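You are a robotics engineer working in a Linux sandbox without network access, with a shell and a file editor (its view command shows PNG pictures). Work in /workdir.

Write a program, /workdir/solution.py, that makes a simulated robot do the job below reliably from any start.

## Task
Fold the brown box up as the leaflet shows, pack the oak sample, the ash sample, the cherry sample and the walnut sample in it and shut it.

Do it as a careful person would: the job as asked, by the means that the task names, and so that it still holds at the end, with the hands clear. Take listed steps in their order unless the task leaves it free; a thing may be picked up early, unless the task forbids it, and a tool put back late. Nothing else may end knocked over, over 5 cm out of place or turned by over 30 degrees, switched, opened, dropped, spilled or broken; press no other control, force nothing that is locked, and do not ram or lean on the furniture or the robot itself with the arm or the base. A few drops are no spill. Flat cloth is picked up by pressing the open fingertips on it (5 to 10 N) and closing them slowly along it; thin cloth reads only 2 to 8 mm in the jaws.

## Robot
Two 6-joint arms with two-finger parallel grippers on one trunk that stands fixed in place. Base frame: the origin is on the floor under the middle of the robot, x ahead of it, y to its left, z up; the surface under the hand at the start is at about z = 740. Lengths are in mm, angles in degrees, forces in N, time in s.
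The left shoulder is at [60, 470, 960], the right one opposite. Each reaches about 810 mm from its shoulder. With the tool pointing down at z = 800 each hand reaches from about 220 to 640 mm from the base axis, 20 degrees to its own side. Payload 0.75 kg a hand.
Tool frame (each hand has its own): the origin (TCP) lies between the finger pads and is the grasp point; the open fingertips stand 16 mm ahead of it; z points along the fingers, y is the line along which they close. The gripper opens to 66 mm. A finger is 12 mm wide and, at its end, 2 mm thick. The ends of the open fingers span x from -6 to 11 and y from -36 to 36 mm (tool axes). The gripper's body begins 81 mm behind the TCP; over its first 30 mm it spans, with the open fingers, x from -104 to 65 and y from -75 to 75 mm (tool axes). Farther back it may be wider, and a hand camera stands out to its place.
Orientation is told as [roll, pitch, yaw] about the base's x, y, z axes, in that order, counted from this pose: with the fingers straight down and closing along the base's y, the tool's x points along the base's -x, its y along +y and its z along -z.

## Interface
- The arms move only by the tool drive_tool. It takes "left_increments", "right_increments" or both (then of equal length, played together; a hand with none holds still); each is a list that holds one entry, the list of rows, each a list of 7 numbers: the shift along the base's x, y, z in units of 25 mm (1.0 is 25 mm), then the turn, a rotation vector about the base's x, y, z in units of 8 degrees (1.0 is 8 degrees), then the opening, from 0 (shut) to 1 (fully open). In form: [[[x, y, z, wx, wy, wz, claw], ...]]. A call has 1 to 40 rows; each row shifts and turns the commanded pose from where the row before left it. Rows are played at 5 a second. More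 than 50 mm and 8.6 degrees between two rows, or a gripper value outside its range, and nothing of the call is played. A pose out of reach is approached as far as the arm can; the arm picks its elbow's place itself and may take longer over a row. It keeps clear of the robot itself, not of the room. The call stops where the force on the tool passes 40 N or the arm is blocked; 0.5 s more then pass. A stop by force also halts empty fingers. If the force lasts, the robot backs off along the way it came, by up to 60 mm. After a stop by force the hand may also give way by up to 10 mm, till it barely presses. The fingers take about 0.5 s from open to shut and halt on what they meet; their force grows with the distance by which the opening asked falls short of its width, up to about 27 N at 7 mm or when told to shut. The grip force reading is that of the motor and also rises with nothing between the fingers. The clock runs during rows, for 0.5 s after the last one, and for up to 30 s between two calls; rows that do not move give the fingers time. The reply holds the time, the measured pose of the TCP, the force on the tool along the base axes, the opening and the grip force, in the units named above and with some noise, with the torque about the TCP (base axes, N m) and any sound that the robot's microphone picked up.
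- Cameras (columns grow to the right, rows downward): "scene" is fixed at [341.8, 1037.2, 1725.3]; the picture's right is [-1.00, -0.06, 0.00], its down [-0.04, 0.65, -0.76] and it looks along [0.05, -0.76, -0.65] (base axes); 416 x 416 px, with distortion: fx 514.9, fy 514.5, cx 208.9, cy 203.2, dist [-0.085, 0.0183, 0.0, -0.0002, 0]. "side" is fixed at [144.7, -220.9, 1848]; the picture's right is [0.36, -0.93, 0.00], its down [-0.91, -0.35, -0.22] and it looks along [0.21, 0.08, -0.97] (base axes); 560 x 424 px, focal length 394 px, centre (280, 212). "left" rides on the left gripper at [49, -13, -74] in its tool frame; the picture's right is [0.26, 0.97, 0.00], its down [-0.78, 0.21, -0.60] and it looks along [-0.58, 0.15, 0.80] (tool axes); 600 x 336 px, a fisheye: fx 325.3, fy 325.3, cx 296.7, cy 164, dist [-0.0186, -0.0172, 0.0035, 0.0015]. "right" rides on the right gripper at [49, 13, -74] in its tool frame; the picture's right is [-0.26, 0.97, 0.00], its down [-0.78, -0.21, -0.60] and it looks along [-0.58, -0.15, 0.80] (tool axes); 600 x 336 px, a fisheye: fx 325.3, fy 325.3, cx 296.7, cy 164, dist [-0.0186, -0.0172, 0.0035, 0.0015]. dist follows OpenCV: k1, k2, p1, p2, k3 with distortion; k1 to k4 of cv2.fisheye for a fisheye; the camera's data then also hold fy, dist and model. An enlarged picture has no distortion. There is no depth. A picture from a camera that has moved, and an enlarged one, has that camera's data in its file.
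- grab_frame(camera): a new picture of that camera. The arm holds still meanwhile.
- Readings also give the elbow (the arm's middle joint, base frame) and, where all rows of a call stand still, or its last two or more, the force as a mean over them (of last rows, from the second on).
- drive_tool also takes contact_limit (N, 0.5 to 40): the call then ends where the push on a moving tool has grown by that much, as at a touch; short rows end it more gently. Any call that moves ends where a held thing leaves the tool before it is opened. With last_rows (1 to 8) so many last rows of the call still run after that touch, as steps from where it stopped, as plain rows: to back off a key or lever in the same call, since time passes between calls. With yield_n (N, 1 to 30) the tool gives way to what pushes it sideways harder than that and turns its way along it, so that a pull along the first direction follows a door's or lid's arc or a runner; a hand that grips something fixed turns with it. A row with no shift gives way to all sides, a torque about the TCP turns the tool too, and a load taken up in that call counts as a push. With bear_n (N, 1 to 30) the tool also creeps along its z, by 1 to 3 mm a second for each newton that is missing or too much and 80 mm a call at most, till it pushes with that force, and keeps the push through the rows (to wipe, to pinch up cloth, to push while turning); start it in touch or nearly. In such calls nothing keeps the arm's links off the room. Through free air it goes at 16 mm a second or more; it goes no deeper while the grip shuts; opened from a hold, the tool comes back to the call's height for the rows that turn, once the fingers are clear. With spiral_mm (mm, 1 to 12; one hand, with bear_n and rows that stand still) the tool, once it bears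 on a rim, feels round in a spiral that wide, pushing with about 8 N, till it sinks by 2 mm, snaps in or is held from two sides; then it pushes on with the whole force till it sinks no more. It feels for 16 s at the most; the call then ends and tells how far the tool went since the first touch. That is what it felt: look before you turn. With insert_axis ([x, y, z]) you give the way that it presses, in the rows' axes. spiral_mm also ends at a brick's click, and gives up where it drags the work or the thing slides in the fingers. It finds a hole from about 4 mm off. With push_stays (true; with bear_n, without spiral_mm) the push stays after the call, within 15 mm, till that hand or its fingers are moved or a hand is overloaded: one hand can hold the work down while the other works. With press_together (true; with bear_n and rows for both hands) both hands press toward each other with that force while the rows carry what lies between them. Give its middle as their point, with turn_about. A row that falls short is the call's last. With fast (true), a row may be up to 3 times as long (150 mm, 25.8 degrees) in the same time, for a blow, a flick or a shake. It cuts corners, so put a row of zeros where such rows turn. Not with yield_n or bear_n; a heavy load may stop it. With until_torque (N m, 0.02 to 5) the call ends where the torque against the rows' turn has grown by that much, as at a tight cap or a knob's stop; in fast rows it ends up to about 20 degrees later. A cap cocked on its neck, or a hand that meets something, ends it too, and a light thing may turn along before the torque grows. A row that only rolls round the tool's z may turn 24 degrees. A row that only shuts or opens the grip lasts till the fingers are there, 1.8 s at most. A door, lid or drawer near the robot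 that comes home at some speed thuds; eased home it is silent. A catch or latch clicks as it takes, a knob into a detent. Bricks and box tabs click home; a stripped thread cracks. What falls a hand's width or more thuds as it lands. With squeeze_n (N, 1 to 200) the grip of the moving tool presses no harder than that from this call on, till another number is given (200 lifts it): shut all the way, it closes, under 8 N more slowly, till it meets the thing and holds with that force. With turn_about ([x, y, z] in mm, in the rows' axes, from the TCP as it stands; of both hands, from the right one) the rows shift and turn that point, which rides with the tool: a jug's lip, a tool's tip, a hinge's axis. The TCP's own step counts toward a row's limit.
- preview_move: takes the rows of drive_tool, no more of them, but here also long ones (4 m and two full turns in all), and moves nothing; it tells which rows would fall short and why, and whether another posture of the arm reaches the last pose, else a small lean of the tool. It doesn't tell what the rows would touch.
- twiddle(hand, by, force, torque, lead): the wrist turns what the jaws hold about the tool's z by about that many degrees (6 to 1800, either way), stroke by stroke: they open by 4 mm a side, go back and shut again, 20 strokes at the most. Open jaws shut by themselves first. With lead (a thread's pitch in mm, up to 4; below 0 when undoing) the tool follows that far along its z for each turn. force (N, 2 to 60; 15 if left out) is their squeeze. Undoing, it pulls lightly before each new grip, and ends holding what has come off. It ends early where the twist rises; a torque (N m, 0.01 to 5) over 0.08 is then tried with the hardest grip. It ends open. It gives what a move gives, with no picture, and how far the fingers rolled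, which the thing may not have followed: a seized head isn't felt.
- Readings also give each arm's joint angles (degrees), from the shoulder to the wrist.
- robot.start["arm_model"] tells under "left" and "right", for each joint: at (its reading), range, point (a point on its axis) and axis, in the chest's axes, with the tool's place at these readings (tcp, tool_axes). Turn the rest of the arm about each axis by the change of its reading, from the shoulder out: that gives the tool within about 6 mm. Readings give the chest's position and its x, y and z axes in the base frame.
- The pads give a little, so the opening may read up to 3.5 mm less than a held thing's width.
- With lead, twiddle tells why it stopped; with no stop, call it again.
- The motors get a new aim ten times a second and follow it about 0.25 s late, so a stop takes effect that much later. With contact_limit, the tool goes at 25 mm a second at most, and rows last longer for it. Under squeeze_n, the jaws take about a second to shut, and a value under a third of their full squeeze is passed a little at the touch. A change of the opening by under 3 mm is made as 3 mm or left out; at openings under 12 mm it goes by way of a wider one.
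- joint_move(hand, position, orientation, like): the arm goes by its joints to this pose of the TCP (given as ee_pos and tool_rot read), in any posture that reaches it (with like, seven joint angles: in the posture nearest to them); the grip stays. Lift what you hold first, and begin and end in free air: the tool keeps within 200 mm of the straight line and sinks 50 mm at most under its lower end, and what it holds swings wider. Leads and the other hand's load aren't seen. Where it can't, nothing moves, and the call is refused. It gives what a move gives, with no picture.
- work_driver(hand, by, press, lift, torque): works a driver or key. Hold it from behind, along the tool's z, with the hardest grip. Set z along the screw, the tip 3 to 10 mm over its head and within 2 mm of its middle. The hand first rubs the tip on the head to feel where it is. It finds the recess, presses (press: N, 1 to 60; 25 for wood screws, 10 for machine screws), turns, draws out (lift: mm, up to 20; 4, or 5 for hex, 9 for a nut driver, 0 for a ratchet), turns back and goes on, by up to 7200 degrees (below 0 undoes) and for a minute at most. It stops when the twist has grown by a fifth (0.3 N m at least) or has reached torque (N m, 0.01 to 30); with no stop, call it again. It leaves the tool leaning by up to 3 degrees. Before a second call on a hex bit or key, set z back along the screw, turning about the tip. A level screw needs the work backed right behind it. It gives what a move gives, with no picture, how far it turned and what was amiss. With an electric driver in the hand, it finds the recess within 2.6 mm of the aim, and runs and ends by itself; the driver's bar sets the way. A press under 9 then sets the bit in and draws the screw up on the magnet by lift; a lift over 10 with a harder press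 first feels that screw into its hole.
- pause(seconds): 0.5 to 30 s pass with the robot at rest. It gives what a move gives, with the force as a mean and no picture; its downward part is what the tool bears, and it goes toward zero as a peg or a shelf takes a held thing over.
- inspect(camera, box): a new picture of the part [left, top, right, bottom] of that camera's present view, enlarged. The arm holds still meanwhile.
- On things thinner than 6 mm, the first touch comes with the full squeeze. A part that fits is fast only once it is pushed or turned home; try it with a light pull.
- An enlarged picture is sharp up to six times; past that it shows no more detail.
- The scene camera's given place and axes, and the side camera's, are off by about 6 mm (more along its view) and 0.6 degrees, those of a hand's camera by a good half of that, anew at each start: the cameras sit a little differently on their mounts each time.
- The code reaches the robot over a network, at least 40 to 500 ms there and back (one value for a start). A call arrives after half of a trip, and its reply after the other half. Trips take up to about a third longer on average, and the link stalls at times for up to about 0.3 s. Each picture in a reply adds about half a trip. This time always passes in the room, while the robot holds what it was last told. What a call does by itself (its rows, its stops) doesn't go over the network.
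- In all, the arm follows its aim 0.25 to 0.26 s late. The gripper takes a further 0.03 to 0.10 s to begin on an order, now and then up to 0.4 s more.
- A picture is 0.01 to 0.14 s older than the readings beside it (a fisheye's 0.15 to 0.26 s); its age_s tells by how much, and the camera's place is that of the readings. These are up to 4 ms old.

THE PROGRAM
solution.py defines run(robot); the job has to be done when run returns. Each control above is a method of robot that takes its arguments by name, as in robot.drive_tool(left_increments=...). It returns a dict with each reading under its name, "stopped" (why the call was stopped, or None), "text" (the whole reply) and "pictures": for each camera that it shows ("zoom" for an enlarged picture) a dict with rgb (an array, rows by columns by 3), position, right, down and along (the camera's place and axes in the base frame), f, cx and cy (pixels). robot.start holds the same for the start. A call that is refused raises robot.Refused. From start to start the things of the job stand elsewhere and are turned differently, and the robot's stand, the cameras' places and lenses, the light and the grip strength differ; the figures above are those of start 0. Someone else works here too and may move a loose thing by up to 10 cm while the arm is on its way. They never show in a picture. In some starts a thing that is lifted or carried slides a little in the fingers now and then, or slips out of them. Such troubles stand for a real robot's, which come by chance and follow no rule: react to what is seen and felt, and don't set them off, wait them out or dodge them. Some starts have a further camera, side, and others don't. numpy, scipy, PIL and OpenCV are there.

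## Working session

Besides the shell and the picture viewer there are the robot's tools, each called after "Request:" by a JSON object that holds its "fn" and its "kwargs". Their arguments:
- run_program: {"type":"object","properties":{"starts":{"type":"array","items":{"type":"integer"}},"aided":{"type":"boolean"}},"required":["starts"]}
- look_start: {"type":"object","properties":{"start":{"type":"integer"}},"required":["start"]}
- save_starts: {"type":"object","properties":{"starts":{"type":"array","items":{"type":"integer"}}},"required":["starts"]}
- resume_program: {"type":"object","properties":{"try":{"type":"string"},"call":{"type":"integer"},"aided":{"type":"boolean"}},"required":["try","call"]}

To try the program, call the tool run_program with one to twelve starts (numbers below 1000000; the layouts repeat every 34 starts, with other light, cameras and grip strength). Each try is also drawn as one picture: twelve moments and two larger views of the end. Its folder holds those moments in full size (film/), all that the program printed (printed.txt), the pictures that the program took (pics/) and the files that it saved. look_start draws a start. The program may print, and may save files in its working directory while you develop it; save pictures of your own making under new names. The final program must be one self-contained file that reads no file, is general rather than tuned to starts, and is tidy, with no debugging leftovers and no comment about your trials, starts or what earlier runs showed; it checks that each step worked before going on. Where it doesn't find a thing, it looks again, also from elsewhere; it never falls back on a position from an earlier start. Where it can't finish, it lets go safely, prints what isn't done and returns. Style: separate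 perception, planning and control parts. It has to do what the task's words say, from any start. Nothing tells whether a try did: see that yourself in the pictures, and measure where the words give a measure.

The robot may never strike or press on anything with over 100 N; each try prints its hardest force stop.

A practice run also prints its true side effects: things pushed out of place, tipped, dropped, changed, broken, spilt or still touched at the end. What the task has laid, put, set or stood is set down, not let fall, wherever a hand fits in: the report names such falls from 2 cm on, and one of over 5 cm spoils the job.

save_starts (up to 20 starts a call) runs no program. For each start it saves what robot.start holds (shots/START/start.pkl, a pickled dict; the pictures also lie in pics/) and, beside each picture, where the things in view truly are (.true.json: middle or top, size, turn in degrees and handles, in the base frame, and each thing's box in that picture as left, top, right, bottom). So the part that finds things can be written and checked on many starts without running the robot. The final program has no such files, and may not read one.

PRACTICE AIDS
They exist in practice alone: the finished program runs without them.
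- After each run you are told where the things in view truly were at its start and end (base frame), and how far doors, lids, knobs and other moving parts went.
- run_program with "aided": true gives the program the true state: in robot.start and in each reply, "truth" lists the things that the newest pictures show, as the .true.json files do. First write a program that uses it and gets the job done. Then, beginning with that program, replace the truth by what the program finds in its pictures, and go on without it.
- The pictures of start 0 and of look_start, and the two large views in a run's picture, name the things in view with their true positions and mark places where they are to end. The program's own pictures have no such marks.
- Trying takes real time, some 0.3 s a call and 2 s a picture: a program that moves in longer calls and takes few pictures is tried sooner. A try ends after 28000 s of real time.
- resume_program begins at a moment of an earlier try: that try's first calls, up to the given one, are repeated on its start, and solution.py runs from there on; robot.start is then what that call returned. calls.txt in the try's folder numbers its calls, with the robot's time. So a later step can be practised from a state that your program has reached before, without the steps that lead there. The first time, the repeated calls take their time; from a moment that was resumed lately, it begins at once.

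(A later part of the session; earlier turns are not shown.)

Request:
{"fn": "run_program", "kwargs": {"starts": [472271,331996,330749,583100,951287,255240,504597,520952,599255,503852,624349,387778], "aided": false}}

```text
start 472271: the program ran to its end; ended at 395 s after 194 calls; force stops 0; side effects: none; picture: runs/065_start472271/film.png
truly, at the start (base frame, mm): brown box middle [490.0, -54.0, 741.0], turned 18.0 degrees; oak sample middle [414.0, 372.0, 750.0], turned -34.0 degrees; brown box inside top [489.0, -52.0, 743.0], turned 18.0 degrees; ash sample middle [475.0, -340.0, 750.0], turned -108.0 degrees; cherry sample middle [549.0, 373.0, 750.0], turned 48.0 degrees; walnut sample middle [663.0, -266.0, 750.0], turned 92.0 degrees; brown box left front ear middle [421.0, -201.0, 741.0], turned to -0.0 degrees (shut 90.0, open 0.0); brown box left side middle [384.0, -89.0, 741.0], turned to 0.0 degrees (shut 90.0, open 0.0); brown box front wall middle [527.0, -165.0, 741.0], turned to -0.0 degrees (shut 90.0, open 0.0); brown box left lid wing middle [320.0, 134.0, 741.0], turned to 0.0 degrees (shut 90.0, open 0.0); brown box wall top middle [536.0, -192.0, 741.0], turned to -0.0 degrees (shut 90.0, open 0.0); brown box inner wall middle [545.0, -218.0, 741.0], turned to 0.0 degrees (shut 90.0, open 0.0); brown box left back ear middle [347.0, 21.0, 741.0], turned to 0.0 degrees (shut 90.0, open 0.0); brown box lid middle [418.0, 163.0, 741.0], turned to 0.0 degrees (shut 90.0, open 0.0); brown box back wall middle [453.0, 57.0, 741.0], turned to -0.0 degrees (shut 90.0, open 0.0); brown box lid flap middle [384.0, 264.0, 741.0], turned to 0.0 degrees (shut 90.0, open 0.0)
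truly, at the end (base frame, mm): brown box middle [402.0, -74.0, 741.0], turned 4.0 degrees; oak sample middle [414.0, 372.0, 750.0], turned -34.0 degrees; brown box inside top [402.0, -72.0, 743.0], turned 4.0 degrees; ash sample middle [475.0, -340.0, 750.0], turned -108.0 degrees; cherry sample middle [549.0, 373.0, 750.0], turned 48.0 degrees; walnut sample middle [611.0, -384.0, 750.0], turned 91.0 degrees; brown box back wall middle [395.0, 43.0, 742.0], turned to 0.1 degrees (shut 90.0, open 0.0); brown box left back ear middle [296.0, 32.0, 767.0], turned to -28.0 degrees (shut 90.0, open 0.0); brown box right back ear middle [489.0, 47.0, 766.0], turned to -13.3 degrees (shut 90.0, open 0.0); brown box left side middle [317.0, -79.0, 767.0], turned to 91.1 degrees (shut 90.0, open 0.0); brown box right side middle [490.0, -68.0, 767.0], turned to 86.6 degrees (shut 90.0, open 0.0); brown box front wall middle [410.0, -191.0, 742.0], turned to 0.4 degrees (shut 90.0, open 0.0); brown box left front ear middle [310.0, -194.0, 767.0], turned to -28.1 degrees (shut 90.0, open 0.0); brown box right front ear middle [504.0, -184.0, 766.0], turned to -13.3 degrees (shut 90.0, open 0.0); brown box wall top middle [411.0, -219.0, 742.0], turned to -0.0 degrees (shut 90.0, open 0.0); brown box lid middle [388.0, 154.0, 742.0], turned to -0.1 degrees (shut 90.0, open 0.0)
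truly, parts that move: brown box left front ear turns from 90 (shut) to 0 (open) degrees: -0 at the start, -53.1 to 0.1 on the way, -28.1 at the end; brown box left side turns from 90 (shut) to 0 (open) degrees: 0 at the start, 0 to 153 on the way, 91.1 at the end; brown box front wall turns from 90 (shut) to 0 (open) degrees: -0 at the start, -0 to 0.5 on the way, 0.4 at the end; brown box left lid wing turns from 90 (shut) to 0 (open) degrees: 0 at the start, 0 to 0.3 on the way, 0.2 at the end; brown box wall top turns from 90 (shut) to 0 (open) degrees: -0 at the start, -0 to -0 on the way, -0 at the end; brown box inner wall turns from 90 (shut) to 0 (open) degrees: 0 at the start, 0 to 0 on the way, -0 at the end; brown box left back ear turns from 90 (shut) to 0 (open) degrees: 0 at the start, -53.1 to 0.2 on the way, -28 at the end; brown box lid turns from 90 (shut) to 0 (open) degrees: 0 at the start, -0.7 to 0 on the way, -0.1 at the end

start 331996: the program ran to its end; ended at 858 s after 414 calls; force stops 0; side effects: none; picture: runs/065_start331996/film.png
truly, at the start (base frame, mm): brown box middle [353.0, -13.0, 741.0], turned 13.0 degrees; oak sample middle [230.0, 417.0, 750.0], turned -60.0 degrees; brown box inside top [352.0, -12.0, 743.0], turned 13.0 degrees; ash sample middle [317.0, -298.0, 750.0], turned 31.0 degrees; cherry sample middle [536.0, 398.0, 750.0], turned 47.0 degrees; walnut sample middle [416.0, -437.0, 750.0], turned 121.0 degrees; brown box back wall middle [327.0, 100.0, 741.0], turned to -0.0 degrees (shut 90.0, open 0.0); brown box lid middle [302.0, 209.0, 741.0], turned to 0.0 degrees (shut 90.0, open 0.0); brown box right back ear middle [436.0, 125.0, 741.0], turned to 0.0 degrees (shut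 90.0, open 0.0); brown box right lid wing middle [400.0, 235.0, 741.0], turned to 0.0 degrees (shut 90.0, open 0.0); brown box left back ear middle [218.0, 75.0, 741.0], turned to 0.0 degrees (shut 90.0, open 0.0); brown box left lid wing middle [202.0, 190.0, 741.0], turned to 0.0 degrees (shut 90.0, open 0.0); brown box front wall middle [379.0, -127.0, 741.0], turned to -0.0 degrees (shut 90.0, open 0.0); brown box wall top middle [385.0, -155.0, 741.0], turned to -0.0 degrees (shut 90.0, open 0.0); brown box left front ear middle [270.0, -153.0, 741.0], turned to -0.0 degrees (shut 90.0, open 0.0); brown box lid flap middle [278.0, 313.0, 741.0], turned to 0.0 degrees (shut 90.0, open 0.0)
truly, at the end (base frame, mm): brown box middle [399.0, -61.0, 741.0], turned 3.0 degrees; oak sample middle [426.0, -12.0, 753.0], turned -87.0 degrees; brown box inside top [399.0, -60.0, 743.0], turned 3.0 degrees; ash sample middle [432.0, -94.0, 753.0], turned 93.0 degrees; cherry sample middle [365.0, -16.0, 753.0], turned -87.0 degrees; walnut sample middle [370.0, -96.0, 753.0], turned -87.0 degrees; brown box wall top middle [404.0, -150.0, 792.0], turned to 89.3 degrees (shut 90.0, open 0.0); brown box lid flap middle [403.0, -142.0, 770.0], turned to 86.9 degrees (shut 90.0, open 0.0); brown box front wall middle [404.0, -153.0, 767.0], turned to 89.4 degrees (shut 90.0, open 0.0); brown box inner wall middle [404.0, -146.0, 767.0], turned to 89.9 degrees (shut 90.0, open 0.0); brown box left front ear middle [346.0, -153.0, 767.0], turned to 89.6 degrees (shut 90.0, open 0.0); brown box lid middle [399.0, -54.0, 791.0], turned to 92.8 degrees (shut 90.0, open 0.0); brown box right lid wing middle [477.0, -54.0, 772.0], turned to 101.3 degrees (shut 90.0, open 0.0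); brown box left lid wing middle [320.0, -61.0, 772.0], turned to 98.6 degrees (shut 90.0, open 0.0); brown box right side middle [486.0, -57.0, 767.0], turned to 89.3 degrees (shut 90.0, open 0.0); brown box left side middle [313.0, -66.0, 767.0], turned to 89.3 degrees (shut 90.0, open 0.0)
truly, parts that move: brown box back wall turns from 90 (shut) to 0 (open) degrees: -0 at the start, -0.2 to 90.5 on the way, 87.5 at the end; brown box lid turns from 90 (shut) to 0 (open) degrees: 0 at the start, -0.9 to 92.8 on the way, 92.8 at the end; brown box right back ear turns from 90 (shut) to 0 (open) degrees: 0 at the start, -27.5 to 155.7 on the way, 89.4 at the end; brown box right lid wing turns from 90 (shut) to 0 (open) degrees: 0 at the start, 0 to 172 on the way, 101.3 at the end; brown box left back ear turns from 90 (shut) to 0 (open) degrees: 0 at the start, -18.4 to 151.3 on the way, 89.4 at the end; brown box left lid wing turns from 90 (shut) to 0 (open) degrees: 0 at the start, 0 to 168.1 on the way, 98.6 at the end; brown box front wall turns from 90 (shut) to 0 (open) degrees: -0 at the start, -0.2 to 90.5 on the way, 89.4 at the end; brown box wall top turns from 90 (shut) to 0 (open) degrees: -0 at the start, -0 to 97.5 on the way, 89.3 at the end

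start 330749: the program ran to its end; ended at 543 s after 270 calls; force stops 1, the hardest at 40 N; side effects: none; picture: runs/065_start330749/film.png
truly, at the start (base frame, mm): brown box middle [347.0, -118.0, 741.0], turned -34.0 degrees; oak sample middle [415.0, 281.0, 750.0], turned -150.0 degrees; brown box inside top [347.0, -117.0, 743.0], turned -34.0 degrees; ash sample middle [243.0, -440.0, 750.0], turned -127.0 degrees; cherry sample middle [438.0, 440.0, 750.0], turned 110.0 degrees; walnut sample middle [539.0, -360.0, 750.0], turned 47.0 degrees; brown box right side middle [439.0, -182.0, 741.0], turned to 0.0 degrees (shut 90.0, open 0.0); brown box right front ear middle [372.0, -278.0, 741.0], turned to -0.0 degrees (shut 90.0, open 0.0); brown box front wall middle [280.0, -215.0, 741.0], turned to -0.0 degrees (shut 90.0, open 0.0); brown box wall top middle [264.0, -238.0, 741.0], turned to -0.0 degrees (shut 90.0, open 0.0); brown box left lid wing middle [394.0, 130.0, 741.0], turned to 0.0 degrees (shut 90.0, open 0.0); brown box left back ear middle [320.0, 41.0, 741.0], turned to 0.0 degrees (shut 90.0, open 0.0); brown box inner wall middle [249.0, -261.0, 741.0], turned to 0.0 degrees (shut 90.0, open 0.0); brown box lid middle [476.0, 70.0, 741.0], turned to 0.0 degrees (shut 90.0, open 0.0); brown box right back ear middle [504.0, -86.0, 741.0], turned to 0.0 degrees (shut 90.0, open 0.0); brown box back wall middle [413.0, -22.0, 741.0], turned to -0.0 degrees (shut 90.0, open 0.0)
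truly, at the end (base frame, mm): brown box middle [394.0, -71.0, 741.0], turned -1.0 degrees; oak sample middle [510.0, 346.0, 750.0], turned 164.0 degrees; brown box inside top [394.0, -70.0, 743.0], turned -1.0 degrees; ash sample middle [276.0, -479.0, 750.0], turned -131.0 degrees; cherry sample middle [438.0, 440.0, 750.0], turned 110.0 degrees; walnut sample middle [539.0, -360.0, 750.0], turned 47.0 degrees; brown box back wall middle [397.0, 46.0, 742.0], turned to 0.2 degrees (shut 90.0, open 0.0); brown box inner wall middle [391.0, -171.0, 795.0], turned to 77.9 degrees (shut 90.0, open 0.0); brown box left front ear middle [332.0, -161.0, 769.0], turned to 83.4 degrees (shut 90.0, open 0.0); brown box wall top middle [391.0, -194.0, 784.0], turned to 33.5 degrees (shut 90.0, open 0.0); brown box left back ear middle [305.0, 47.0, 766.0], turned to -7.2 degrees (shut 90.0, open 0.0); brown box right back ear middle [492.0, 42.0, 766.0], turned to -16.4 degrees (shut 90.0, open 0.0); brown box front wall middle [391.0, -178.0, 761.0], turned to 51.5 degrees (shut 90.0, open 0.0); brown box left side middle [305.0, -69.0, 767.0], turned to 85.0 degrees (shut 90.0, open 0.0); brown box right side middle [481.0, -73.0, 767.0], turned to 87.8 degrees (shut 90.0, open 0.0); brown box right front ear middle [450.0, -163.0, 768.0], turned to 85.6 degrees (shut 90.0, open 0.0)
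truly, parts that move: brown box right side turns from 90 (shut) to 0 (open) degrees: 0 at the start, 0 to 149.2 on the way, 87.8 at the end; brown box right front ear turns from 90 (shut) to 0 (open) degrees: -0 at the start, -37.6 to 147.4 on the way, 85.6 at the end; brown box front wall turns from 90 (shut) to 0 (open) degrees: -0 at the start, -0.2 to 90.6 on the way, 51.5 at the end; brown box wall top turns from 90 (shut) to 0 (open) degrees: -0 at the start, -0 to 60.5 on the way, 33.5 at the end; brown box left lid wing turns from 90 (shut) to 0 (open) degrees: 0 at the start, 0 to 0.6 on the way, 0.4 at the end; brown box left back ear turns from 90 (shut) to 0 (open) degrees: 0 at the start, -24.1 to 0.3 on the way, -7.2 at the end; brown box inner wall turns from 90 (shut) to 0 (open) degrees: 0 at the start, 0 to 137.5 on the way, 77.9 at the end; brown box lid turns from 90 (shut) to 0 (open) degrees: 0 at the start, -0.7 to 0 on the way, -0.5 at the end

start 583100: the program ran to its end; ended at 523 s after 260 calls; force stops 0; side effects: none; picture: runs/065_start583100/film.png
truly, at the start (base frame, mm): brown box middle [342.0, -49.0, 741.0], turned 9.0 degrees; oak sample middle [439.0, 334.0, 750.0], turned 92.0 degrees; brown box inside top [342.0, -47.0, 743.0], turned 9.0 degrees; ash sample middle [270.0, -350.0, 750.0], turned 50.0 degrees; cherry sample middle [660.0, 391.0, 750.0], turned 11.0 degrees; walnut sample middle [548.0, -415.0, 750.0], turned -151.0 degrees; brown box back wall middle [325.0, 66.0, 741.0], turned to -0.0 degrees (shut 90.0, open 0.0); brown box lid middle [308.0, 177.0, 741.0], turned to 0.0 degrees (shut 90.0, open 0.0); brown box right back ear middle [435.0, 83.0, 741.0], turned to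 0.0 degrees (shut 90.0, open 0.0); brown box right lid wing middle [407.0, 195.0, 741.0], turned to 0.0 degrees (shut 90.0, open 0.0); brown box left back ear middle [214.0, 49.0, 741.0], turned to 0.0 degrees (shut 90.0, open 0.0); brown box left lid wing middle [207.0, 164.0, 741.0], turned to 0.0 degrees (shut 90.0, open 0.0); brown box front wall middle [360.0, -164.0, 741.0], turned to -0.0 degrees (shut 90.0, open 0.0); brown box wall top middle [364.0, -192.0, 741.0], turned to -0.0 degrees (shut 90.0, open 0.0); brown box left front ear middle [250.0, -182.0, 741.0], turned to -0.0 degrees (shut 90.0, open 0.0); brown box inner wall middle [369.0, -220.0, 741.0], turned to 0.0 degrees (shut 90.0, open 0.0)
truly, at the end (base frame, mm): brown box middle [406.0, -68.0, 741.0], turned 3.0 degrees; oak sample middle [445.0, 373.0, 750.0], turned 166.0 degrees; brown box inside top [406.0, -66.0, 743.0], turned 3.0 degrees; ash sample middle [276.0, -385.0, 750.0], turned 49.0 degrees; cherry sample middle [660.0, 391.0, 750.0], turned 11.0 degrees; walnut sample middle [548.0, -415.0, 750.0], turned -151.0 degrees; brown box inner wall middle [412.0, -167.0, 794.0], turned to 77.6 degrees (shut 90.0, open 0.0); brown box back wall middle [399.0, 49.0, 742.0], turned to 0.1 degrees (shut 90.0, open 0.0); brown box wall top middle [413.0, -190.0, 784.0], turned to 34.5 degrees (shut 90.0, open 0.0); brown box left front ear middle [353.0, -162.0, 768.0], turned to 84.8 degrees (shut 90.0, open 0.0); brown box left back ear middle [305.0, 42.0, 766.0], turned to -12.7 degrees (shut 90.0, open 0.0); brown box right back ear middle [493.0, 53.0, 766.0], turned to -12.0 degrees (shut 90.0, open 0.0); brown box left side middle [318.0, -73.0, 767.0], turned to 86.8 degrees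 (shut 90.0, open 0.0); brown box front wall middle [412.0, -175.0, 761.0], turned to 51.3 degrees (shut 90.0, open 0.0); brown box right side middle [494.0, -62.0, 767.0], turned to 86.4 degrees (shut 90.0, open 0.0); brown box right front ear middle [470.0, -154.0, 768.0], turned to 86.8 degrees (shut 90.0, open 0.0)
truly, parts that move: brown box back wall turns from 90 (shut) to 0 (open) degrees: -0 at the start, -0.1 to 0.9 on the way, 0.1 at the end; brown box lid turns from 90 (shut) to 0 (open) degrees: 0 at the start, -0.5 to 0.1 on the way, -0.2 at the end; brown box right back ear turns from 90 (shut) to 0 (open) degrees: 0 at the start, -28.8 to 0.1 on the way, -12 at the end; brown box right lid wing turns from 90 (shut) to 0 (open) degrees: 0 at the start, 0 to 0.3 on the way, 0.2 at the end; brown box left back ear turns from 90 (shut) to 0 (open) degrees: 0 at the start, -29.5 to 0.2 on the way, -12.7 at the end; brown box left lid wing turns from 90 (shut) to 0 (open) degrees: 0 at the start, 0 to 0.3 on the way, 0.2 at the end; brown box front wall turns from 90 (shut) to 0 (open) degrees: -0 at the start, -0.3 to 90.7 on the way, 51.3 at the end; brown box wall top turns from 90 (shut) to 0 (open) degrees: -0 at the start, -0 to 61.6 on the way, 34.5 at the end

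start 951287: the program ran to its end; ended at 894 s after 440 calls; force stops 0; side effects: none; picture: runs/065_start951287/film.png
truly, at the start (base frame, mm): brown box middle [393.0, 30.0, 741.0], turned 34.0 degrees; oak sample middle [539.0, 250.0, 750.0], turned 17.0 degrees; brown box inside top [392.0, 31.0, 743.0], turned 34.0 degrees; ash sample middle [444.0, -440.0, 750.0], turned -23.0 degrees; cherry sample middle [522.0, 384.0, 750.0], turned -27.0 degrees; walnut sample middle [652.0, -266.0, 750.0], turned -70.0 degrees; brown box left front ear middle [367.0, -130.0, 741.0], turned to -0.0 degrees (shut 90.0, open 0.0); brown box inner wall middle [491.0, -113.0, 741.0], turned to 0.0 degrees (shut 90.0, open 0.0); brown box wall top middle [475.0, -90.0, 741.0], turned to -0.0 degrees (shut 90.0, open 0.0); brown box back wall middle [327.0, 126.0, 741.0], turned to -0.0 degrees (shut 90.0, open 0.0); brown box front wall middle [459.0, -67.0, 741.0], turned to -0.0 degrees (shut 90.0, open 0.0); brown box left side middle [301.0, -34.0, 741.0], turned to 0.0 degrees (shut 90.0, open 0.0); brown box lid middle [264.0, 218.0, 741.0], turned to 0.0 degrees (shut 90.0, open 0.0); brown box right back ear middle [419.0, 188.0, 741.0], turned to 0.0 degrees (shut 90.0, open 0.0); brown box left back ear middle [235.0, 62.0, 741.0], turned to 0.0 degrees (shut 90.0, open 0.0); brown box right lid wing middle [346.0, 278.0, 741.0], turned to 0.0 degrees (shut 90.0, open 0.0)
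truly, at the end (base frame, mm): brown box middle [398.0, -67.0, 741.0], turned 2.0 degrees; oak sample middle [426.0, -17.0, 753.0], turned -88.0 degrees; brown box inside top [398.0, -65.0, 743.0], turned 2.0 degrees; ash sample middle [431.0, -101.0, 753.0], turned 91.0 degrees; cherry sample middle [366.0, -22.0, 753.0], turned -88.0 degrees; walnut sample middle [370.0, -102.0, 753.0], turned -89.0 degrees; brown box wall top middle [401.0, -155.0, 792.0], turned to 89.0 degrees (shut 90.0, open 0.0); brown box front wall middle [401.0, -159.0, 767.0], turned to 89.4 degrees (shut 90.0, open 0.0); brown box lid flap middle [401.0, -147.0, 768.0], turned to 86.3 degrees (shut 90.0, open 0.0); brown box inner wall middle [401.0, -151.0, 767.0], turned to 90.2 degrees (shut 90.0, open 0.0); brown box lid middle [398.0, -60.0, 790.0], turned to 93.4 degrees (shut 90.0, open 0.0); brown box right lid wing middle [476.0, -60.0, 771.0], turned to 101.5 degrees (shut 90.0, open 0.0); brown box left lid wing middle [319.0, -65.0, 771.0], turned to 99.9 degrees (shut 90.0, open 0.0); brown box right side middle [485.0, -64.0, 767.0], turned to 89.4 degrees (shut 90.0, open 0.0); brown box left side middle [312.0, -69.0, 767.0], turned to 89.4 degrees (shut 90.0, open 0.0); brown box back wall middle [395.0, 26.0, 767.0], turned to 87.6 degrees (shut 90.0, open 0.0)
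truly, parts that move: brown box left front ear turns from 90 (shut) to 0 (open) degrees: -0 at the start, -28 to 142.1 on the way, 89.6 at the end; brown box inner wall turns from 90 (shut) to 0 (open) degrees: 0 at the start, 0 to 108.9 on the way, 90.2 at the end; brown box wall top turns from 90 (shut) to 0 (open) degrees: -0 at the start, -0 to 97.1 on the way, 89 at the end; brown box back wall turns from 90 (shut) to 0 (open) degrees: -0 at the start, -0.2 to 90.5 on the way, 87.6 at the end; brown box front wall turns from 90 (shut) to 0 (open) degrees: -0 at the start, -0.3 to 90.5 on the way, 89.4 at the end; brown box left side turns from 90 (shut) to 0 (open) degrees: 0 at the start, 0 to 146.9 on the way, 89.4 at the end; brown box lid turns from 90 (shut) to 0 (open) degrees: 0 at the start, -1 to 93.4 on the way, 93.4 at the end; brown box right back ear turns from 90 (shut) to 0 (open) degrees: 0 at the start, -34.2 to 153.4 on the way, 89.4 at the end

start 255240: the program ran to its end; ended at 951 s after 441 calls; force stops 0; side effects: none; picture: runs/065_start255240/film.png
truly, at the start (base frame, mm): brown box middle [398.0, -232.0, 741.0], turned -9.0 degrees; oak sample middle [395.0, 304.0, 750.0], turned 64.0 degrees; brown box inside top [398.0, -230.0, 743.0], turned -9.0 degrees; ash sample middle [335.0, -484.0, 750.0], turned -164.0 degrees; cherry sample middle [535.0, 169.0, 750.0], turned -121.0 degrees; walnut sample middle [650.0, -445.0, 750.0], turned -173.0 degrees; brown box left lid wing middle [334.0, 13.0, 741.0], turned to 0.0 degrees (shut 90.0, open 0.0); brown box lid middle [434.0, -6.0, 741.0], turned to 0.0 degrees (shut 90.0, open 0.0); brown box lid flap middle [451.0, 99.0, 741.0], turned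 to 0.0 degrees (shut 90.0, open 0.0); brown box left back ear middle [306.0, -99.0, 741.0], turned to 0.0 degrees (shut 90.0, open 0.0); brown box left side middle [288.0, -214.0, 741.0], turned to 0.0 degrees (shut 90.0, open 0.0); brown box back wall middle [416.0, -116.0, 741.0], turned to -0.0 degrees (shut 90.0, open 0.0); brown box right lid wing middle [535.0, -19.0, 741.0], turned to 0.0 degrees (shut 90.0, open 0.0); brown box left front ear middle [269.0, -330.0, 741.0], turned to -0.0 degrees (shut 90.0, open 0.0); brown box front wall middle [379.0, -347.0, 741.0], turned to -0.0 degrees (shut 90.0, open 0.0); brown box wall top middle [375.0, -375.0, 741.0], turned to -0.0 degrees (shut 90.0, open 0.0)
truly, at the end (base frame, mm): brown box middle [401.0, -63.0, 741.0], turned -1.0 degrees; oak sample middle [431.0, -13.0, 753.0], turned 88.0 degrees; brown box inside top [401.0, -61.0, 743.0], turned -1.0 degrees; ash sample middle [431.0, -99.0, 753.0], turned 89.0 degrees; cherry sample middle [371.0, -12.0, 753.0], turned 89.0 degrees; walnut sample middle [370.0, -98.0, 753.0], turned -91.0 degrees; brown box wall top middle [399.0, -151.0, 792.0], turned to 87.7 degrees (shut 90.0, open 0.0); brown box lid flap middle [400.0, -143.0, 769.0], turned to 86.5 degrees (shut 90.0, open 0.0); brown box front wall middle [399.0, -155.0, 767.0], turned to 89.4 degrees (shut 90.0, open 0.0); brown box inner wall middle [400.0, -148.0, 767.0], turned to 91.5 degrees (shut 90.0, open 0.0); brown box lid middle [401.0, -56.0, 790.0], turned to 93.2 degrees (shut 90.0, open 0.0); brown box right lid wing middle [479.0, -60.0, 771.0], turned to 101.5 degrees (shut 90.0, open 0.0); brown box left lid wing middle [321.0, -58.0, 771.0], turned to 97.8 degrees (shut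 90.0, open 0.0); brown box right side middle [487.0, -64.0, 767.0], turned to 89.4 degrees (shut 90.0, open 0.0); brown box left side middle [314.0, -62.0, 767.0], turned to 89.4 degrees (shut 90.0, open 0.0); brown box back wall middle [402.0, 30.0, 767.0], turned to 87.6 degrees (shut 90.0, open 0.0)
truly, parts that move: brown box left lid wing turns from 90 (shut) to 0 (open) degrees: 0 at the start, 0 to 166.7 on the way, 97.8 at the end; brown box lid turns from 90 (shut) to 0 (open) degrees: 0 at the start, -0.9 to 93.2 on the way, 93.2 at the end; brown box lid flap turns from 90 (shut) to 0 (open) degrees: 0 at the start, 0 to 109.2 on the way, 86.5 at the end; brown box left back ear turns from 90 (shut) to 0 (open) degrees: 0 at the start, -32.8 to 153 on the way, 89.4 at the end; brown box left side turns from 90 (shut) to 0 (open) degrees: 0 at the start, 0 to 148 on the way, 89.4 at the end; brown box back wall turns from 90 (shut) to 0 (open) degrees: -0 at the start, -0.2 to 90.5 on the way, 87.6 at the end; brown box right lid wing turns from 90 (shut) to 0 (open) degrees: 0 at the start, 0 to 172 on the way, 101.5 at the end; brown box left front ear turns from 90 (shut) to 0 (open) degrees: -0 at the start, -32.8 to 137.4 on the way, 89.6 at the end

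start 504597: the program ran to its end; ended at 596 s after 264 calls; force stops 1, the hardest at 46 N; side effects: none; picture: runs/065_start504597/film.png
truly, at the start (base frame, mm): brown box middle [426.0, -78.0, 741.0], turned -10.0 degrees; oak sample middle [338.0, 358.0, 750.0], turned -99.0 degrees; brown box inside top [426.0, -77.0, 743.0], turned -10.0 degrees; ash sample middle [455.0, -431.0, 750.0], turned 85.0 degrees; cherry sample middle [430.0, 377.0, 750.0], turned -61.0 degrees; walnut sample middle [664.0, -274.0, 750.0], turned 73.0 degrees; brown box left front ear middle [296.0, -175.0, 741.0], turned to -0.0 degrees (shut 90.0, open 0.0); brown box left side middle [316.0, -59.0, 741.0], turned to 0.0 degrees (shut 90.0, open 0.0); brown box front wall middle [406.0, -193.0, 741.0], turned to -0.0 degrees (shut 90.0, open 0.0); brown box wall top middle [401.0, -221.0, 741.0], turned to -0.0 degrees (shut 90.0, open 0.0); brown box inner wall middle [397.0, -249.0, 741.0], turned to 0.0 degrees (shut 90.0, open 0.0); brown box left lid wing middle [365.0, 167.0, 741.0], turned to 0.0 degrees (shut 90.0, open 0.0); brown box left back ear middle [336.0, 55.0, 741.0], turned to 0.0 degrees (shut 90.0, open 0.0); brown box right front ear middle [516.0, -213.0, 741.0], turned to -0.0 degrees (shut 90.0, open 0.0); brown box back wall middle [446.0, 37.0, 741.0], turned to -0.0 degrees (shut 90.0, open 0.0); brown box right side middle [536.0, -97.0, 741.0], turned to 0.0 degrees (shut 90.0, open 0.0)
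truly, at the end (base frame, mm): brown box middle [384.0, -48.0, 741.0], turned 2.0 degrees; oak sample middle [338.0, 358.0, 750.0], turned -99.0 degrees; brown box inside top [384.0, -47.0, 743.0], turned 2.0 degrees; ash sample middle [455.0, -431.0, 750.0], turned 85.0 degrees; cherry sample middle [430.0, 377.0, 750.0], turned -61.0 degrees; walnut sample middle [618.0, -371.0, 750.0], turned 73.0 degrees; brown box inner wall middle [387.0, -156.0, 804.0], turned to 77.1 degrees (shut 90.0, open 0.0); brown box wall top middle [388.0, -173.0, 784.0], turned to 7.8 degrees (shut 90.0, open 0.0); brown box front wall middle [387.0, -155.0, 761.0], turned to 51.7 degrees (shut 90.0, open 0.0); brown box left front ear middle [328.0, -141.0, 768.0], turned to 84.9 degrees (shut 90.0, open 0.0); brown box right front ear middle [445.0, -136.0, 768.0], turned to 86.8 degrees (shut 90.0, open 0.0); brown box back wall middle [380.0, 68.0, 741.0], turned to 0.0 degrees (shut 90.0, open 0.0); brown box right back ear middle [474.0, 70.0, 766.0], turned to -14.1 degrees (shut 90.0, open 0.0); brown box left back ear middle [287.0, 64.0, 766.0], turned to -10.1 degrees (shut 90.0, open 0.0); brown box right side middle [471.0, -45.0, 767.0], turned to 87.4 degrees (shut 90.0, open 0.0); brown box left side middle [296.0, -51.0, 767.0], turned to 87.0 degrees (shut 90.0, open 0.0)
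truly, parts that move: brown box left front ear turns from 90 (shut) to 0 (open) degrees: -0 at the start, -27.9 to 143.6 on the way, 84.9 at the end; brown box left side turns from 90 (shut) to 0 (open) degrees: 0 at the start, 0 to 146.8 on the way, 87 at the end; brown box front wall turns from 90 (shut) to 0 (open) degrees: -0 at the start, -0.2 to 90.5 on the way, 51.7 at the end; brown box wall top turns from 90 (shut) to 0 (open) degrees: -0 at the start, -0.8 to 23 on the way, 7.8 at the end; brown box inner wall turns from 90 (shut) to 0 (open) degrees: 0 at the start, -0.1 to 131.8 on the way, 77.1 at the end; brown box left lid wing turns from 90 (shut) to 0 (open) degrees: 0 at the start, 0 to 0.3 on the way, 0.2 at the end; brown box left back ear turns from 90 (shut) to 0 (open) degrees: 0 at the start, -27.9 to 0.3 on the way, -10.1 at the end; brown box right front ear turns from 90 (shut) to 0 (open) degrees: -0 at the start, -30.6 to 149.5 on the way, 86.8 at the end

start 520952: the program ran to its end; ended at 553 s after 267 calls; force stops 0; side effects: none; picture: runs/065_start520952/film.png
truly, at the start (base frame, mm): brown box middle [378.0, -18.0, 741.0], turned 8.0 degrees; oak sample middle [435.0, 376.0, 750.0], turned -59.0 degrees; brown box inside top [378.0, -17.0, 743.0], turned 8.0 degrees; ash sample middle [278.0, -448.0, 750.0], turned -92.0 degrees; cherry sample middle [536.0, 299.0, 750.0], turned 92.0 degrees; walnut sample middle [534.0, -368.0, 750.0], turned -165.0 degrees; brown box wall top middle [398.0, -162.0, 741.0], turned to -0.0 degrees (shut 90.0, open 0.0); brown box inner wall middle [402.0, -190.0, 741.0], turned to 0.0 degrees (shut 90.0, open 0.0); brown box front wall middle [394.0,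 -134.0, 741.0], turned to -0.0 degrees (shut 90.0, open 0.0); brown box left front ear middle [284.0, -150.0, 741.0], turned to -0.0 degrees (shut 90.0, open 0.0); brown box right front ear middle [505.0, -119.0, 741.0], turned to -0.0 degrees (shut 90.0, open 0.0); brown box lid middle [346.0, 208.0, 741.0], turned to 0.0 degrees (shut 90.0, open 0.0); brown box back wall middle [362.0, 97.0, 741.0], turned to -0.0 degrees (shut 90.0, open 0.0); brown box left lid wing middle [245.0, 197.0, 741.0], turned to 0.0 degrees (shut 90.0, open 0.0); brown box left side middle [267.0, -34.0, 741.0], turned to 0.0 degrees (shut 90.0, open 0.0); brown box left back ear middle [251.0, 81.0, 741.0], turned to 0.0 degrees (shut 90.0, open 0.0)
truly, at the end (base frame, mm): brown box middle [404.0, -69.0, 741.0], turned 3.0 degrees; oak sample middle [454.0, 392.0, 750.0], turned -11.0 degrees; brown box inside top [404.0, -68.0, 743.0], turned 3.0 degrees; ash sample middle [278.0, -448.0, 750.0], turned -92.0 degrees; cherry sample middle [517.0, 480.0, 750.0], turned -179.0 degrees; walnut sample middle [534.0, -368.0, 750.0], turned -165.0 degrees; brown box inner wall middle [410.0, -170.0, 796.0], turned to 72.8 degrees (shut 90.0, open 0.0); brown box back wall middle [398.0, 47.0, 742.0], turned to 0.1 degrees (shut 90.0, open 0.0); brown box left front ear middle [350.0, -164.0, 769.0], turned to 83.9 degrees (shut 90.0, open 0.0); brown box wall top middle [411.0, -192.0, 784.0], turned to 34.5 degrees (shut 90.0, open 0.0); brown box left back ear middle [305.0, 41.0, 766.0], turned to -9.5 degrees (shut 90.0, open 0.0); brown box right back ear middle [491.0, 51.0, 766.0], turned to -12.1 degrees (shut 90.0, open 0.0); brown box front wall middle [410.0, -177.0, 761.0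], turned to 51.3 degrees (shut 90.0, open 0.0); brown box left side middle [316.0, -74.0, 767.0], turned to 85.8 degrees (shut 90.0, open 0.0); brown box right side middle [492.0, -65.0, 767.0], turned to 86.9 degrees (shut 90.0, open 0.0); brown box right front ear middle [468.0, -156.0, 768.0], turned to 86.6 degrees (shut 90.0, open 0.0)
truly, parts that move: brown box wall top turns from 90 (shut) to 0 (open) degrees: -0 at the start, -0 to 61.9 on the way, 34.5 at the end; brown box inner wall turns from 90 (shut) to 0 (open) degrees: 0 at the start, 0 to 126.3 on the way, 72.8 at the end; brown box front wall turns from 90 (shut) to 0 (open) degrees: -0 at the start, -0.3 to 90.6 on the way, 51.3 at the end; brown box left front ear turns from 90 (shut) to 0 (open) degrees: -0 at the start, -25.2 to 142.6 on the way, 83.9 at the end; brown box right front ear turns from 90 (shut) to 0 (open) degrees: -0 at the start, -28.8 to 149.7 on the way, 86.6 at the end; brown box lid turns from 90 (shut) to 0 (open) degrees: 0 at the start, -0.6 to 0.3 on the way, -0.2 at the end; brown box back wall turns from 90 (shut) to 0 (open) degrees: -0 at the start, -0.3 to 0.6 on the way, 0.1 at the end; brown box left lid wing turns from 90 (shut) to 0 (open) degrees: 0 at the start, 0 to 0.3 on the way, 0.2 at the end

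start 599255: the program ran to its end; ended at 552 s after 266 calls; force stops 0; side effects: none; picture: runs/065_start599255/film.png
truly, at the start (base frame, mm): brown box middle [377.0, -136.0, 741.0], turned 24.0 degrees; oak sample middle [487.0, 379.0, 750.0], turned -68.0 degrees; brown box inside top [376.0, -134.0, 743.0], turned 24.0 degrees; ash sample middle [479.0, -383.0, 750.0], turned 66.0 degrees; cherry sample middle [328.0, 257.0, 750.0], turned 127.0 degrees; walnut sample middle [362.0, -437.0, 750.0], turned -137.0 degrees; brown box front wall middle [425.0, -243.0, 741.0], turned to -0.0 degrees (shut 90.0, open 0.0); brown box left front ear middle [323.0, -289.0, 741.0], turned to -0.0 degrees (shut 90.0, open 0.0); brown box left side middle [275.0, -182.0, 741.0], turned to 0.0 degrees (shut 90.0, open 0.0); brown box wall top middle [436.0, -268.0, 741.0], turned to -0.0 degrees (shut 90.0, open 0.0); brown box inner wall middle [448.0, -294.0, 741.0], turned to 0.0 degrees (shut 90.0, open 0.0); brown box right front ear middle [527.0, -198.0, 741.0], turned to -0.0 degrees (shut 90.0, open 0.0); brown box right side middle [479.0, -90.0, 741.0], turned to 0.0 degrees (shut 90.0, open 0.0); brown box back wall middle [329.0, -29.0, 741.0], turned to -0.0 degrees (shut 90.0, open 0.0); brown box left back ear middle [228.0, -75.0, 741.0], turned to 0.0 degrees (shut 90.0, open 0.0); brown box lid middle [284.0, 72.0, 741.0], turned to 0.0 degrees (shut 90.0, open 0.0)
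truly, at the end (base frame, mm): brown box middle [394.0, -71.0, 741.0], turned 2.0 degrees; oak sample middle [487.0, 379.0, 750.0], turned -68.0 degrees; brown box inside top [394.0, -70.0, 743.0], turned 2.0 degrees; ash sample middle [484.0, -391.0, 750.0], turned 10.0 degrees; cherry sample middle [412.0, 466.0, 750.0], turned 179.0 degrees; walnut sample middle [362.0, -437.0, 750.0], turned -137.0 degrees; brown box inner wall middle [399.0, -179.0, 803.0], turned to 72.5 degrees (shut 90.0, open 0.0); brown box back wall middle [390.0, 45.0, 742.0], turned to 0.0 degrees (shut 90.0, open 0.0); brown box wall top middle [399.0, -196.0, 784.0], turned to 14.1 degrees (shut 90.0, open 0.0); brown box left front ear middle [339.0, -164.0, 768.0], turned to 84.6 degrees (shut 90.0, open 0.0); brown box right back ear middle [484.0, 48.0, 766.0], turned to -14.4 degrees (shut 90.0, open 0.0); brown box left back ear middle [296.0, 40.0, 766.0], turned to -13.0 degrees (shut 90.0, open 0.0); brown box front wall middle [399.0, -179.0, 761.0], turned to 51.1 degrees (shut 90.0, open 0.0); brown box right side middle [482.0, -68.0, 767.0], turned to 87.2 degrees (shut 90.0, open 0.0); brown box left side middle [307.0, -75.0, 767.0], turned to 86.7 degrees (shut 90.0, open 0.0); brown box right front ear middle [457.0, -159.0, 768.0], turned to 86.3 degrees (shut 90.0, open 0.0)
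truly, parts that move: brown box front wall turns from 90 (shut) to 0 (open) degrees: -0 at the start, -0.2 to 90.6 on the way, 51.1 at the end; brown box left front ear turns from 90 (shut) to 0 (open) degrees: -0 at the start, -27.9 to 143.3 on the way, 84.6 at the end; brown box left side turns from 90 (shut) to 0 (open) degrees: 0 at the start, 0 to 146.8 on the way, 86.7 at the end; brown box wall top turns from 90 (shut) to 0 (open) degrees: -0 at the start, -0 to 61.5 on the way, 14.1 at the end; brown box inner wall turns from 90 (shut) to 0 (open) degrees: 0 at the start, 0 to 124.5 on the way, 72.5 at the end; brown box right front ear turns from 90 (shut) to 0 (open) degrees: -0 at the start, -33 to 149.2 on the way, 86.3 at the end; brown box right side turns from 90 (shut) to 0 (open) degrees: 0 at the start, 0 to 148 on the way, 87.2 at the end; brown box back wall turns from 90 (shut) to 0 (open) degrees: -0 at the start, -0 to 6.8 on the way, 0 at the end

start 503852: the program ran to its end; ended at 579 s after 258 calls; force stops 0; side effects: none; picture: runs/065_start503852/film.png
truly, at the start (base frame, mm): brown box middle [366.0, -114.0, 741.0], turned -32.0 degrees; oak sample middle [450.0, 451.0, 750.0], turned 125.0 degrees; brown box inside top [367.0, -112.0, 743.0], turned -32.0 degrees; ash sample middle [393.0, -412.0, 750.0], turned -64.0 degrees; cherry sample middle [268.0, 170.0, 750.0], turned 12.0 degrees; walnut sample middle [649.0, -422.0, 750.0], turned 133.0 degrees; brown box left back ear middle [332.0, 44.0, 741.0], turned to 0.0 degrees (shut 90.0, open 0.0); brown box left lid wing middle [401.0, 137.0, 741.0], turned to 0.0 degrees (shut 90.0, open 0.0); brown box wall top middle [290.0, -238.0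, 741.0], turned to -0.0 degrees (shut 90.0, open 0.0); brown box front wall middle [305.0, -213.0, 741.0], turned to -0.0 degrees (shut 90.0, open 0.0); brown box inner wall middle [276.0, -261.0, 741.0], turned to 0.0 degrees (shut 90.0, open 0.0); brown box right front ear middle [400.0, -272.0, 741.0], turned to -0.0 degrees (shut 90.0, open 0.0); brown box back wall middle [427.0, -14.0, 741.0], turned to -0.0 degrees (shut 90.0, open 0.0); brown box lid middle [485.0, 81.0, 741.0], turned to 0.0 degrees (shut 90.0, open 0.0); brown box left side middle [271.0, -55.0, 741.0], turned to 0.0 degrees (shut 90.0, open 0.0); brown box right side middle [461.0, -172.0, 741.0], turned to 0.0 degrees (shut 90.0, open 0.0)
truly, at the end (base frame, mm): brown box middle [393.0, -70.0, 741.0], turned 0.0 degrees; oak sample middle [450.0, 451.0, 750.0], turned 125.0 degrees; brown box inside top [393.0, -68.0, 743.0], turned 0.0 degrees; ash sample middle [393.0, -412.0, 750.0], turned -64.0 degrees; cherry sample middle [498.0, 352.0, 750.0], turned -15.0 degrees; walnut sample middle [649.0, -422.0, 750.0], turned 133.0 degrees; brown box inner wall middle [393.0, -170.0, 796.0], turned to 73.8 degrees (shut 90.0, open 0.0); brown box back wall middle [392.0, 47.0, 742.0], turned to 0.0 degrees (shut 90.0, open 0.0); brown box wall top middle [394.0, -193.0, 784.0], turned to 34.4 degrees (shut 90.0, open 0.0); brown box left front ear middle [335.0, -161.0, 768.0], turned to 84.8 degrees (shut 90.0, open 0.0); brown box left back ear middle [299.0, 46.0, 766.0], turned to -9.9 degrees (shut 90.0, open 0.0); brown box right back ear middle [486.0, 46.0, 766.0], turned to -14.8 degrees (shut 90.0, open 0.0); brown box front wall middle [393.0, -177.0, 761.0], turned to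 51.3 degrees (shut 90.0, open 0.0); brown box right side middle [480.0, -69.0, 767.0], turned to 87.5 degrees (shut 90.0, open 0.0); brown box left side middle [305.0, -70.0, 767.0], turned to 86.9 degrees (shut 90.0, open 0.0); brown box right front ear middle [452.0, -160.0, 768.0], turned to 85.3 degrees (shut 90.0, open 0.0)
truly, parts that move: brown box left back ear turns from 90 (shut) to 0 (open) degrees: 0 at the start, -29.8 to 0.2 on the way, -9.9 at the end; brown box left lid wing turns from 90 (shut) to 0 (open) degrees: 0 at the start, 0 to 0.5 on the way, 0.3 at the end; brown box wall top turns from 90 (shut) to 0 (open) degrees: -0 at the start, -0 to 61.3 on the way, 34.4 at the end; brown box front wall turns from 90 (shut) to 0 (open) degrees: -0 at the start, -0.2 to 90.6 on the way, 51.3 at the end; brown box inner wall turns from 90 (shut) to 0 (open) degrees: 0 at the start, 0 to 126.3 on the way, 73.8 at the end; brown box right front ear turns from 90 (shut) to 0 (open) degrees: -0 at the start, -32.5 to 147.2 on the way, 85.3 at the end; brown box back wall turns from 90 (shut) to 0 (open) degrees: -0 at the start, -0 to 0.7 on the way, 0 at the end; brown box lid turns from 90 (shut) to 0 (open) degrees: 0 at the start, -0.8 to 0 on the way, -0.3 at the end

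start 624349: the program ran to its end; ended at 884 s after 430 calls; force stops 0; side effects: none; picture: runs/065_start624349/film.png
truly, at the start (base frame, mm): brown box middle [470.0, -93.0, 741.0], turned 35.0 degrees; oak sample middle [445.0, 416.0, 750.0], turned 41.0 degrees; brown box inside top [469.0, -91.0, 743.0], turned 35.0 degrees; ash sample middle [666.0, -391.0, 750.0], turned -19.0 degrees; cherry sample middle [492.0, 261.0, 750.0], turned -163.0 degrees; walnut sample middle [509.0, -397.0, 750.0], turned 81.0 degrees; brown box left side middle [378.0, -157.0, 741.0], turned to 0.0 degrees (shut 90.0, open 0.0); brown box left front ear middle [446.0, -253.0, 741.0], turned to -0.0 degrees (shut 90.0, open 0.0); brown box left back ear middle [312.0, -62.0, 741.0], turned to 0.0 degrees (shut 90.0, open 0.0); brown box front wall middle [537.0, -188.0, 741.0], turned to -0.0 degrees (shut 90.0, open 0.0); brown box left lid wing middle [253.0, 39.0, 741.0], turned to 0.0 degrees (shut 90.0, open 0.0); brown box lid middle [338.0, 94.0, 741.0], turned to 0.0 degrees (shut 90.0, open 0.0); brown box wall top middle [553.0, -211.0, 741.0], turned to -0.0 degrees (shut 90.0, open 0.0); brown box back wall middle [402.0, 3.0, 741.0], turned to -0.0 degrees (shut 90.0, open 0.0); brown box lid flap middle [277.0, 182.0, 741.0], turned to 0.0 degrees (shut 90.0, open 0.0); brown box inner wall middle [569.0, -234.0, 741.0], turned to 0.0 degrees (shut 90.0, open 0.0)
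truly, at the end (base frame, mm): brown box middle [392.0, -66.0, 741.0], turned 2.0 degrees; oak sample middle [421.0, -11.0, 753.0], turned -88.0 degrees; brown box inside top [392.0, -64.0, 743.0], turned 2.0 degrees; ash sample middle [426.0, -100.0, 753.0], turned 92.0 degrees; cherry sample middle [358.0, -18.0, 753.0], turned 92.0 degrees; walnut sample middle [362.0, -101.0, 753.0], turned 92.0 degrees; brown box wall top middle [395.0, -155.0, 791.0], turned to 92.0 degrees (shut 90.0, open 0.0); brown box lid flap middle [394.0, -146.0, 768.0], turned to 86.4 degrees (shut 90.0, open 0.0); brown box front wall middle [395.0, -158.0, 767.0], turned to 89.4 degrees (shut 90.0, open 0.0); brown box inner wall middle [395.0, -151.0, 767.0], turned to 87.2 degrees (shut 90.0, open 0.0); brown box lid middle [391.0, -59.0, 790.0], turned to 93.3 degrees (shut 90.0, open 0.0); brown box right lid wing middle [470.0, -59.0, 771.0], turned to 101.3 degrees (shut 90.0, open 0.0); brown box right side middle [478.0, -63.0, 767.0], turned to 89.5 degrees (shut 90.0, open 0.0); brown box left lid wing middle [312.0, -65.0, 771.0], turned to 97.8 degrees (shut 90.0, open 0.0); brown box left side middle [305.0, -69.0, 767.0], turned to 89.5 degrees (shut 90.0, open 0.0); brown box back wall middle [388.0, 26.0, 767.0], turned to 87.6 degrees (shut 90.0, open 0.0)
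truly, parts that move: brown box left side turns from 90 (shut) to 0 (open) degrees: 0 at the start, 0 to 146.5 on the way, 89.5 at the end; brown box left front ear turns from 90 (shut) to 0 (open) degrees: -0 at the start, -27.9 to 138.9 on the way, 89.6 at the end; brown box left back ear turns from 90 (shut) to 0 (open) degrees: 0 at the start, -27.9 to 153.6 on the way, 89.4 at the end; brown box front wall turns from 90 (shut) to 0 (open) degrees: -0 at the start, -0.2 to 90.5 on the way, 89.4 at the end; brown box left lid wing turns from 90 (shut) to 0 (open) degrees: 0 at the start, 0 to 167 on the way, 97.8 at the end; brown box lid turns from 90 (shut) to 0 (open) degrees: 0 at the start, -1 to 93.3 on the way, 93.3 at the end; brown box wall top turns from 90 (shut) to 0 (open) degrees: -0 at the start, -0 to 102 on the way, 92 at the end; brown box back wall turns from 90 (shut) to 0 (open) degrees: -0 at the start, -0.3 to 90.5 on the way, 87.6 at the end

start 387778: the program ran to its end; ended at 598 s after 268 calls; force stops 1, the hardest at 42 N; side effects: none; picture: runs/065_start387778/film.png
truly, at the start (base frame, mm): brown box middle [433.0, -95.0, 741.0], turned 4.0 degrees; oak sample middle [307.0, 380.0, 750.0], turned 78.0 degrees; brown box inside top [433.0, -93.0, 743.0], turned 4.0 degrees; ash sample middle [304.0, -338.0, 750.0], turned -121.0 degrees; cherry sample middle [506.0, 308.0, 750.0], turned -62.0 degrees; walnut sample middle [547.0, -351.0, 750.0], turned 16.0 degrees; brown box left front ear middle [330.0, -219.0, 741.0], turned to -0.0 degrees (shut 90.0, open 0.0); brown box left lid wing middle [317.0, 130.0, 741.0], turned to 0.0 degrees (shut 90.0, open 0.0); brown box front wall middle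 [441.0, -211.0, 741.0], turned to -0.0 degrees (shut 90.0, open 0.0); brown box wall top middle [443.0, -239.0, 741.0], turned to -0.0 degrees (shut 90.0, open 0.0); brown box lid middle [418.0, 133.0, 741.0], turned to 0.0 degrees (shut 90.0, open 0.0); brown box left side middle [322.0, -102.0, 741.0], turned to 0.0 degrees (shut 90.0, open 0.0); brown box left back ear middle [314.0, 14.0, 741.0], turned to 0.0 degrees (shut 90.0, open 0.0); brown box inner wall middle [445.0, -267.0, 741.0], turned to 0.0 degrees (shut 90.0, open 0.0); brown box back wall middle [426.0, 22.0, 741.0], turned to -0.0 degrees (shut 90.0, open 0.0); brown box lid flap middle [411.0, 240.0, 741.0], turned to 0.0 degrees (shut 90.0, open 0.0)
truly, at the end (base frame, mm): brown box middle [389.0, -66.0, 741.0], turned 3.0 degrees; oak sample middle [307.0, 380.0, 750.0], turned 78.0 degrees; brown box inside top [389.0, -64.0, 743.0], turned 3.0 degrees; ash sample middle [304.0, -338.0, 750.0], turned -121.0 degrees; cherry sample middle [516.0, 333.0, 750.0], turned -17.0 degrees; walnut sample middle [547.0, -351.0, 750.0], turned 16.0 degrees; brown box inner wall middle [394.0, -165.0, 796.0], turned to 74.6 degrees (shut 90.0, open 0.0); brown box wall top middle [395.0, -188.0, 784.0], turned to 34.4 degrees (shut 90.0, open 0.0); brown box front wall middle [395.0, -173.0, 761.0], turned to 52.0 degrees (shut 90.0, open 0.0); brown box left front ear middle [335.0, -159.0, 768.0], turned to 85.1 degrees (shut 90.0, open 0.0); brown box right front ear middle [453.0, -153.0, 769.0], turned to 87.1 degrees (shut 90.0, open 0.0); brown box back wall middle [384.0, 51.0, 741.0], turned to -0.0 degrees (shut 90.0, open 0.0); brown box right back ear middle [477.0, 54.0, 766.0], turned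 to -9.5 degrees (shut 90.0, open 0.0); brown box left back ear middle [290.0, 45.0, 766.0], turned to -12.3 degrees (shut 90.0, open 0.0); brown box left side middle [302.0, -70.0, 767.0], turned to 87.0 degrees (shut 90.0, open 0.0); brown box right side middle [478.0, -62.0, 767.0], turned to 85.8 degrees (shut 90.0, open 0.0)
truly, parts that move: brown box left front ear turns from 90 (shut) to 0 (open) degrees: -0 at the start, -28.5 to 141.2 on the way, 85.1 at the end; brown box left lid wing turns from 90 (shut) to 0 (open) degrees: 0 at the start, 0 to 0.2 on the way, 0.1 at the end; brown box front wall turns from 90 (shut) to 0 (open) degrees: -0 at the start, -0.2 to 90.7 on the way, 52 at the end; brown box wall top turns from 90 (shut) to 0 (open) degrees: -0 at the start, -0 to 60.9 on the way, 34.4 at the end; brown box lid turns from 90 (shut) to 0 (open) degrees: 0 at the start, -0.6 to 0 on the way, -0.2 at the end; brown box left side turns from 90 (shut) to 0 (open) degrees: 0 at the start, 0 to 147 on the way, 87 at the end; brown box left back ear turns from 90 (shut) to 0 (open) degrees: 0 at the start, -28.4 to 0.2 on the way, -12.3 at the end; brown box inner wall turns from 90 (shut) to 0 (open) degrees: 0 at the start, -0.1 to 126.8 on the way, 74.6 at the end
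```

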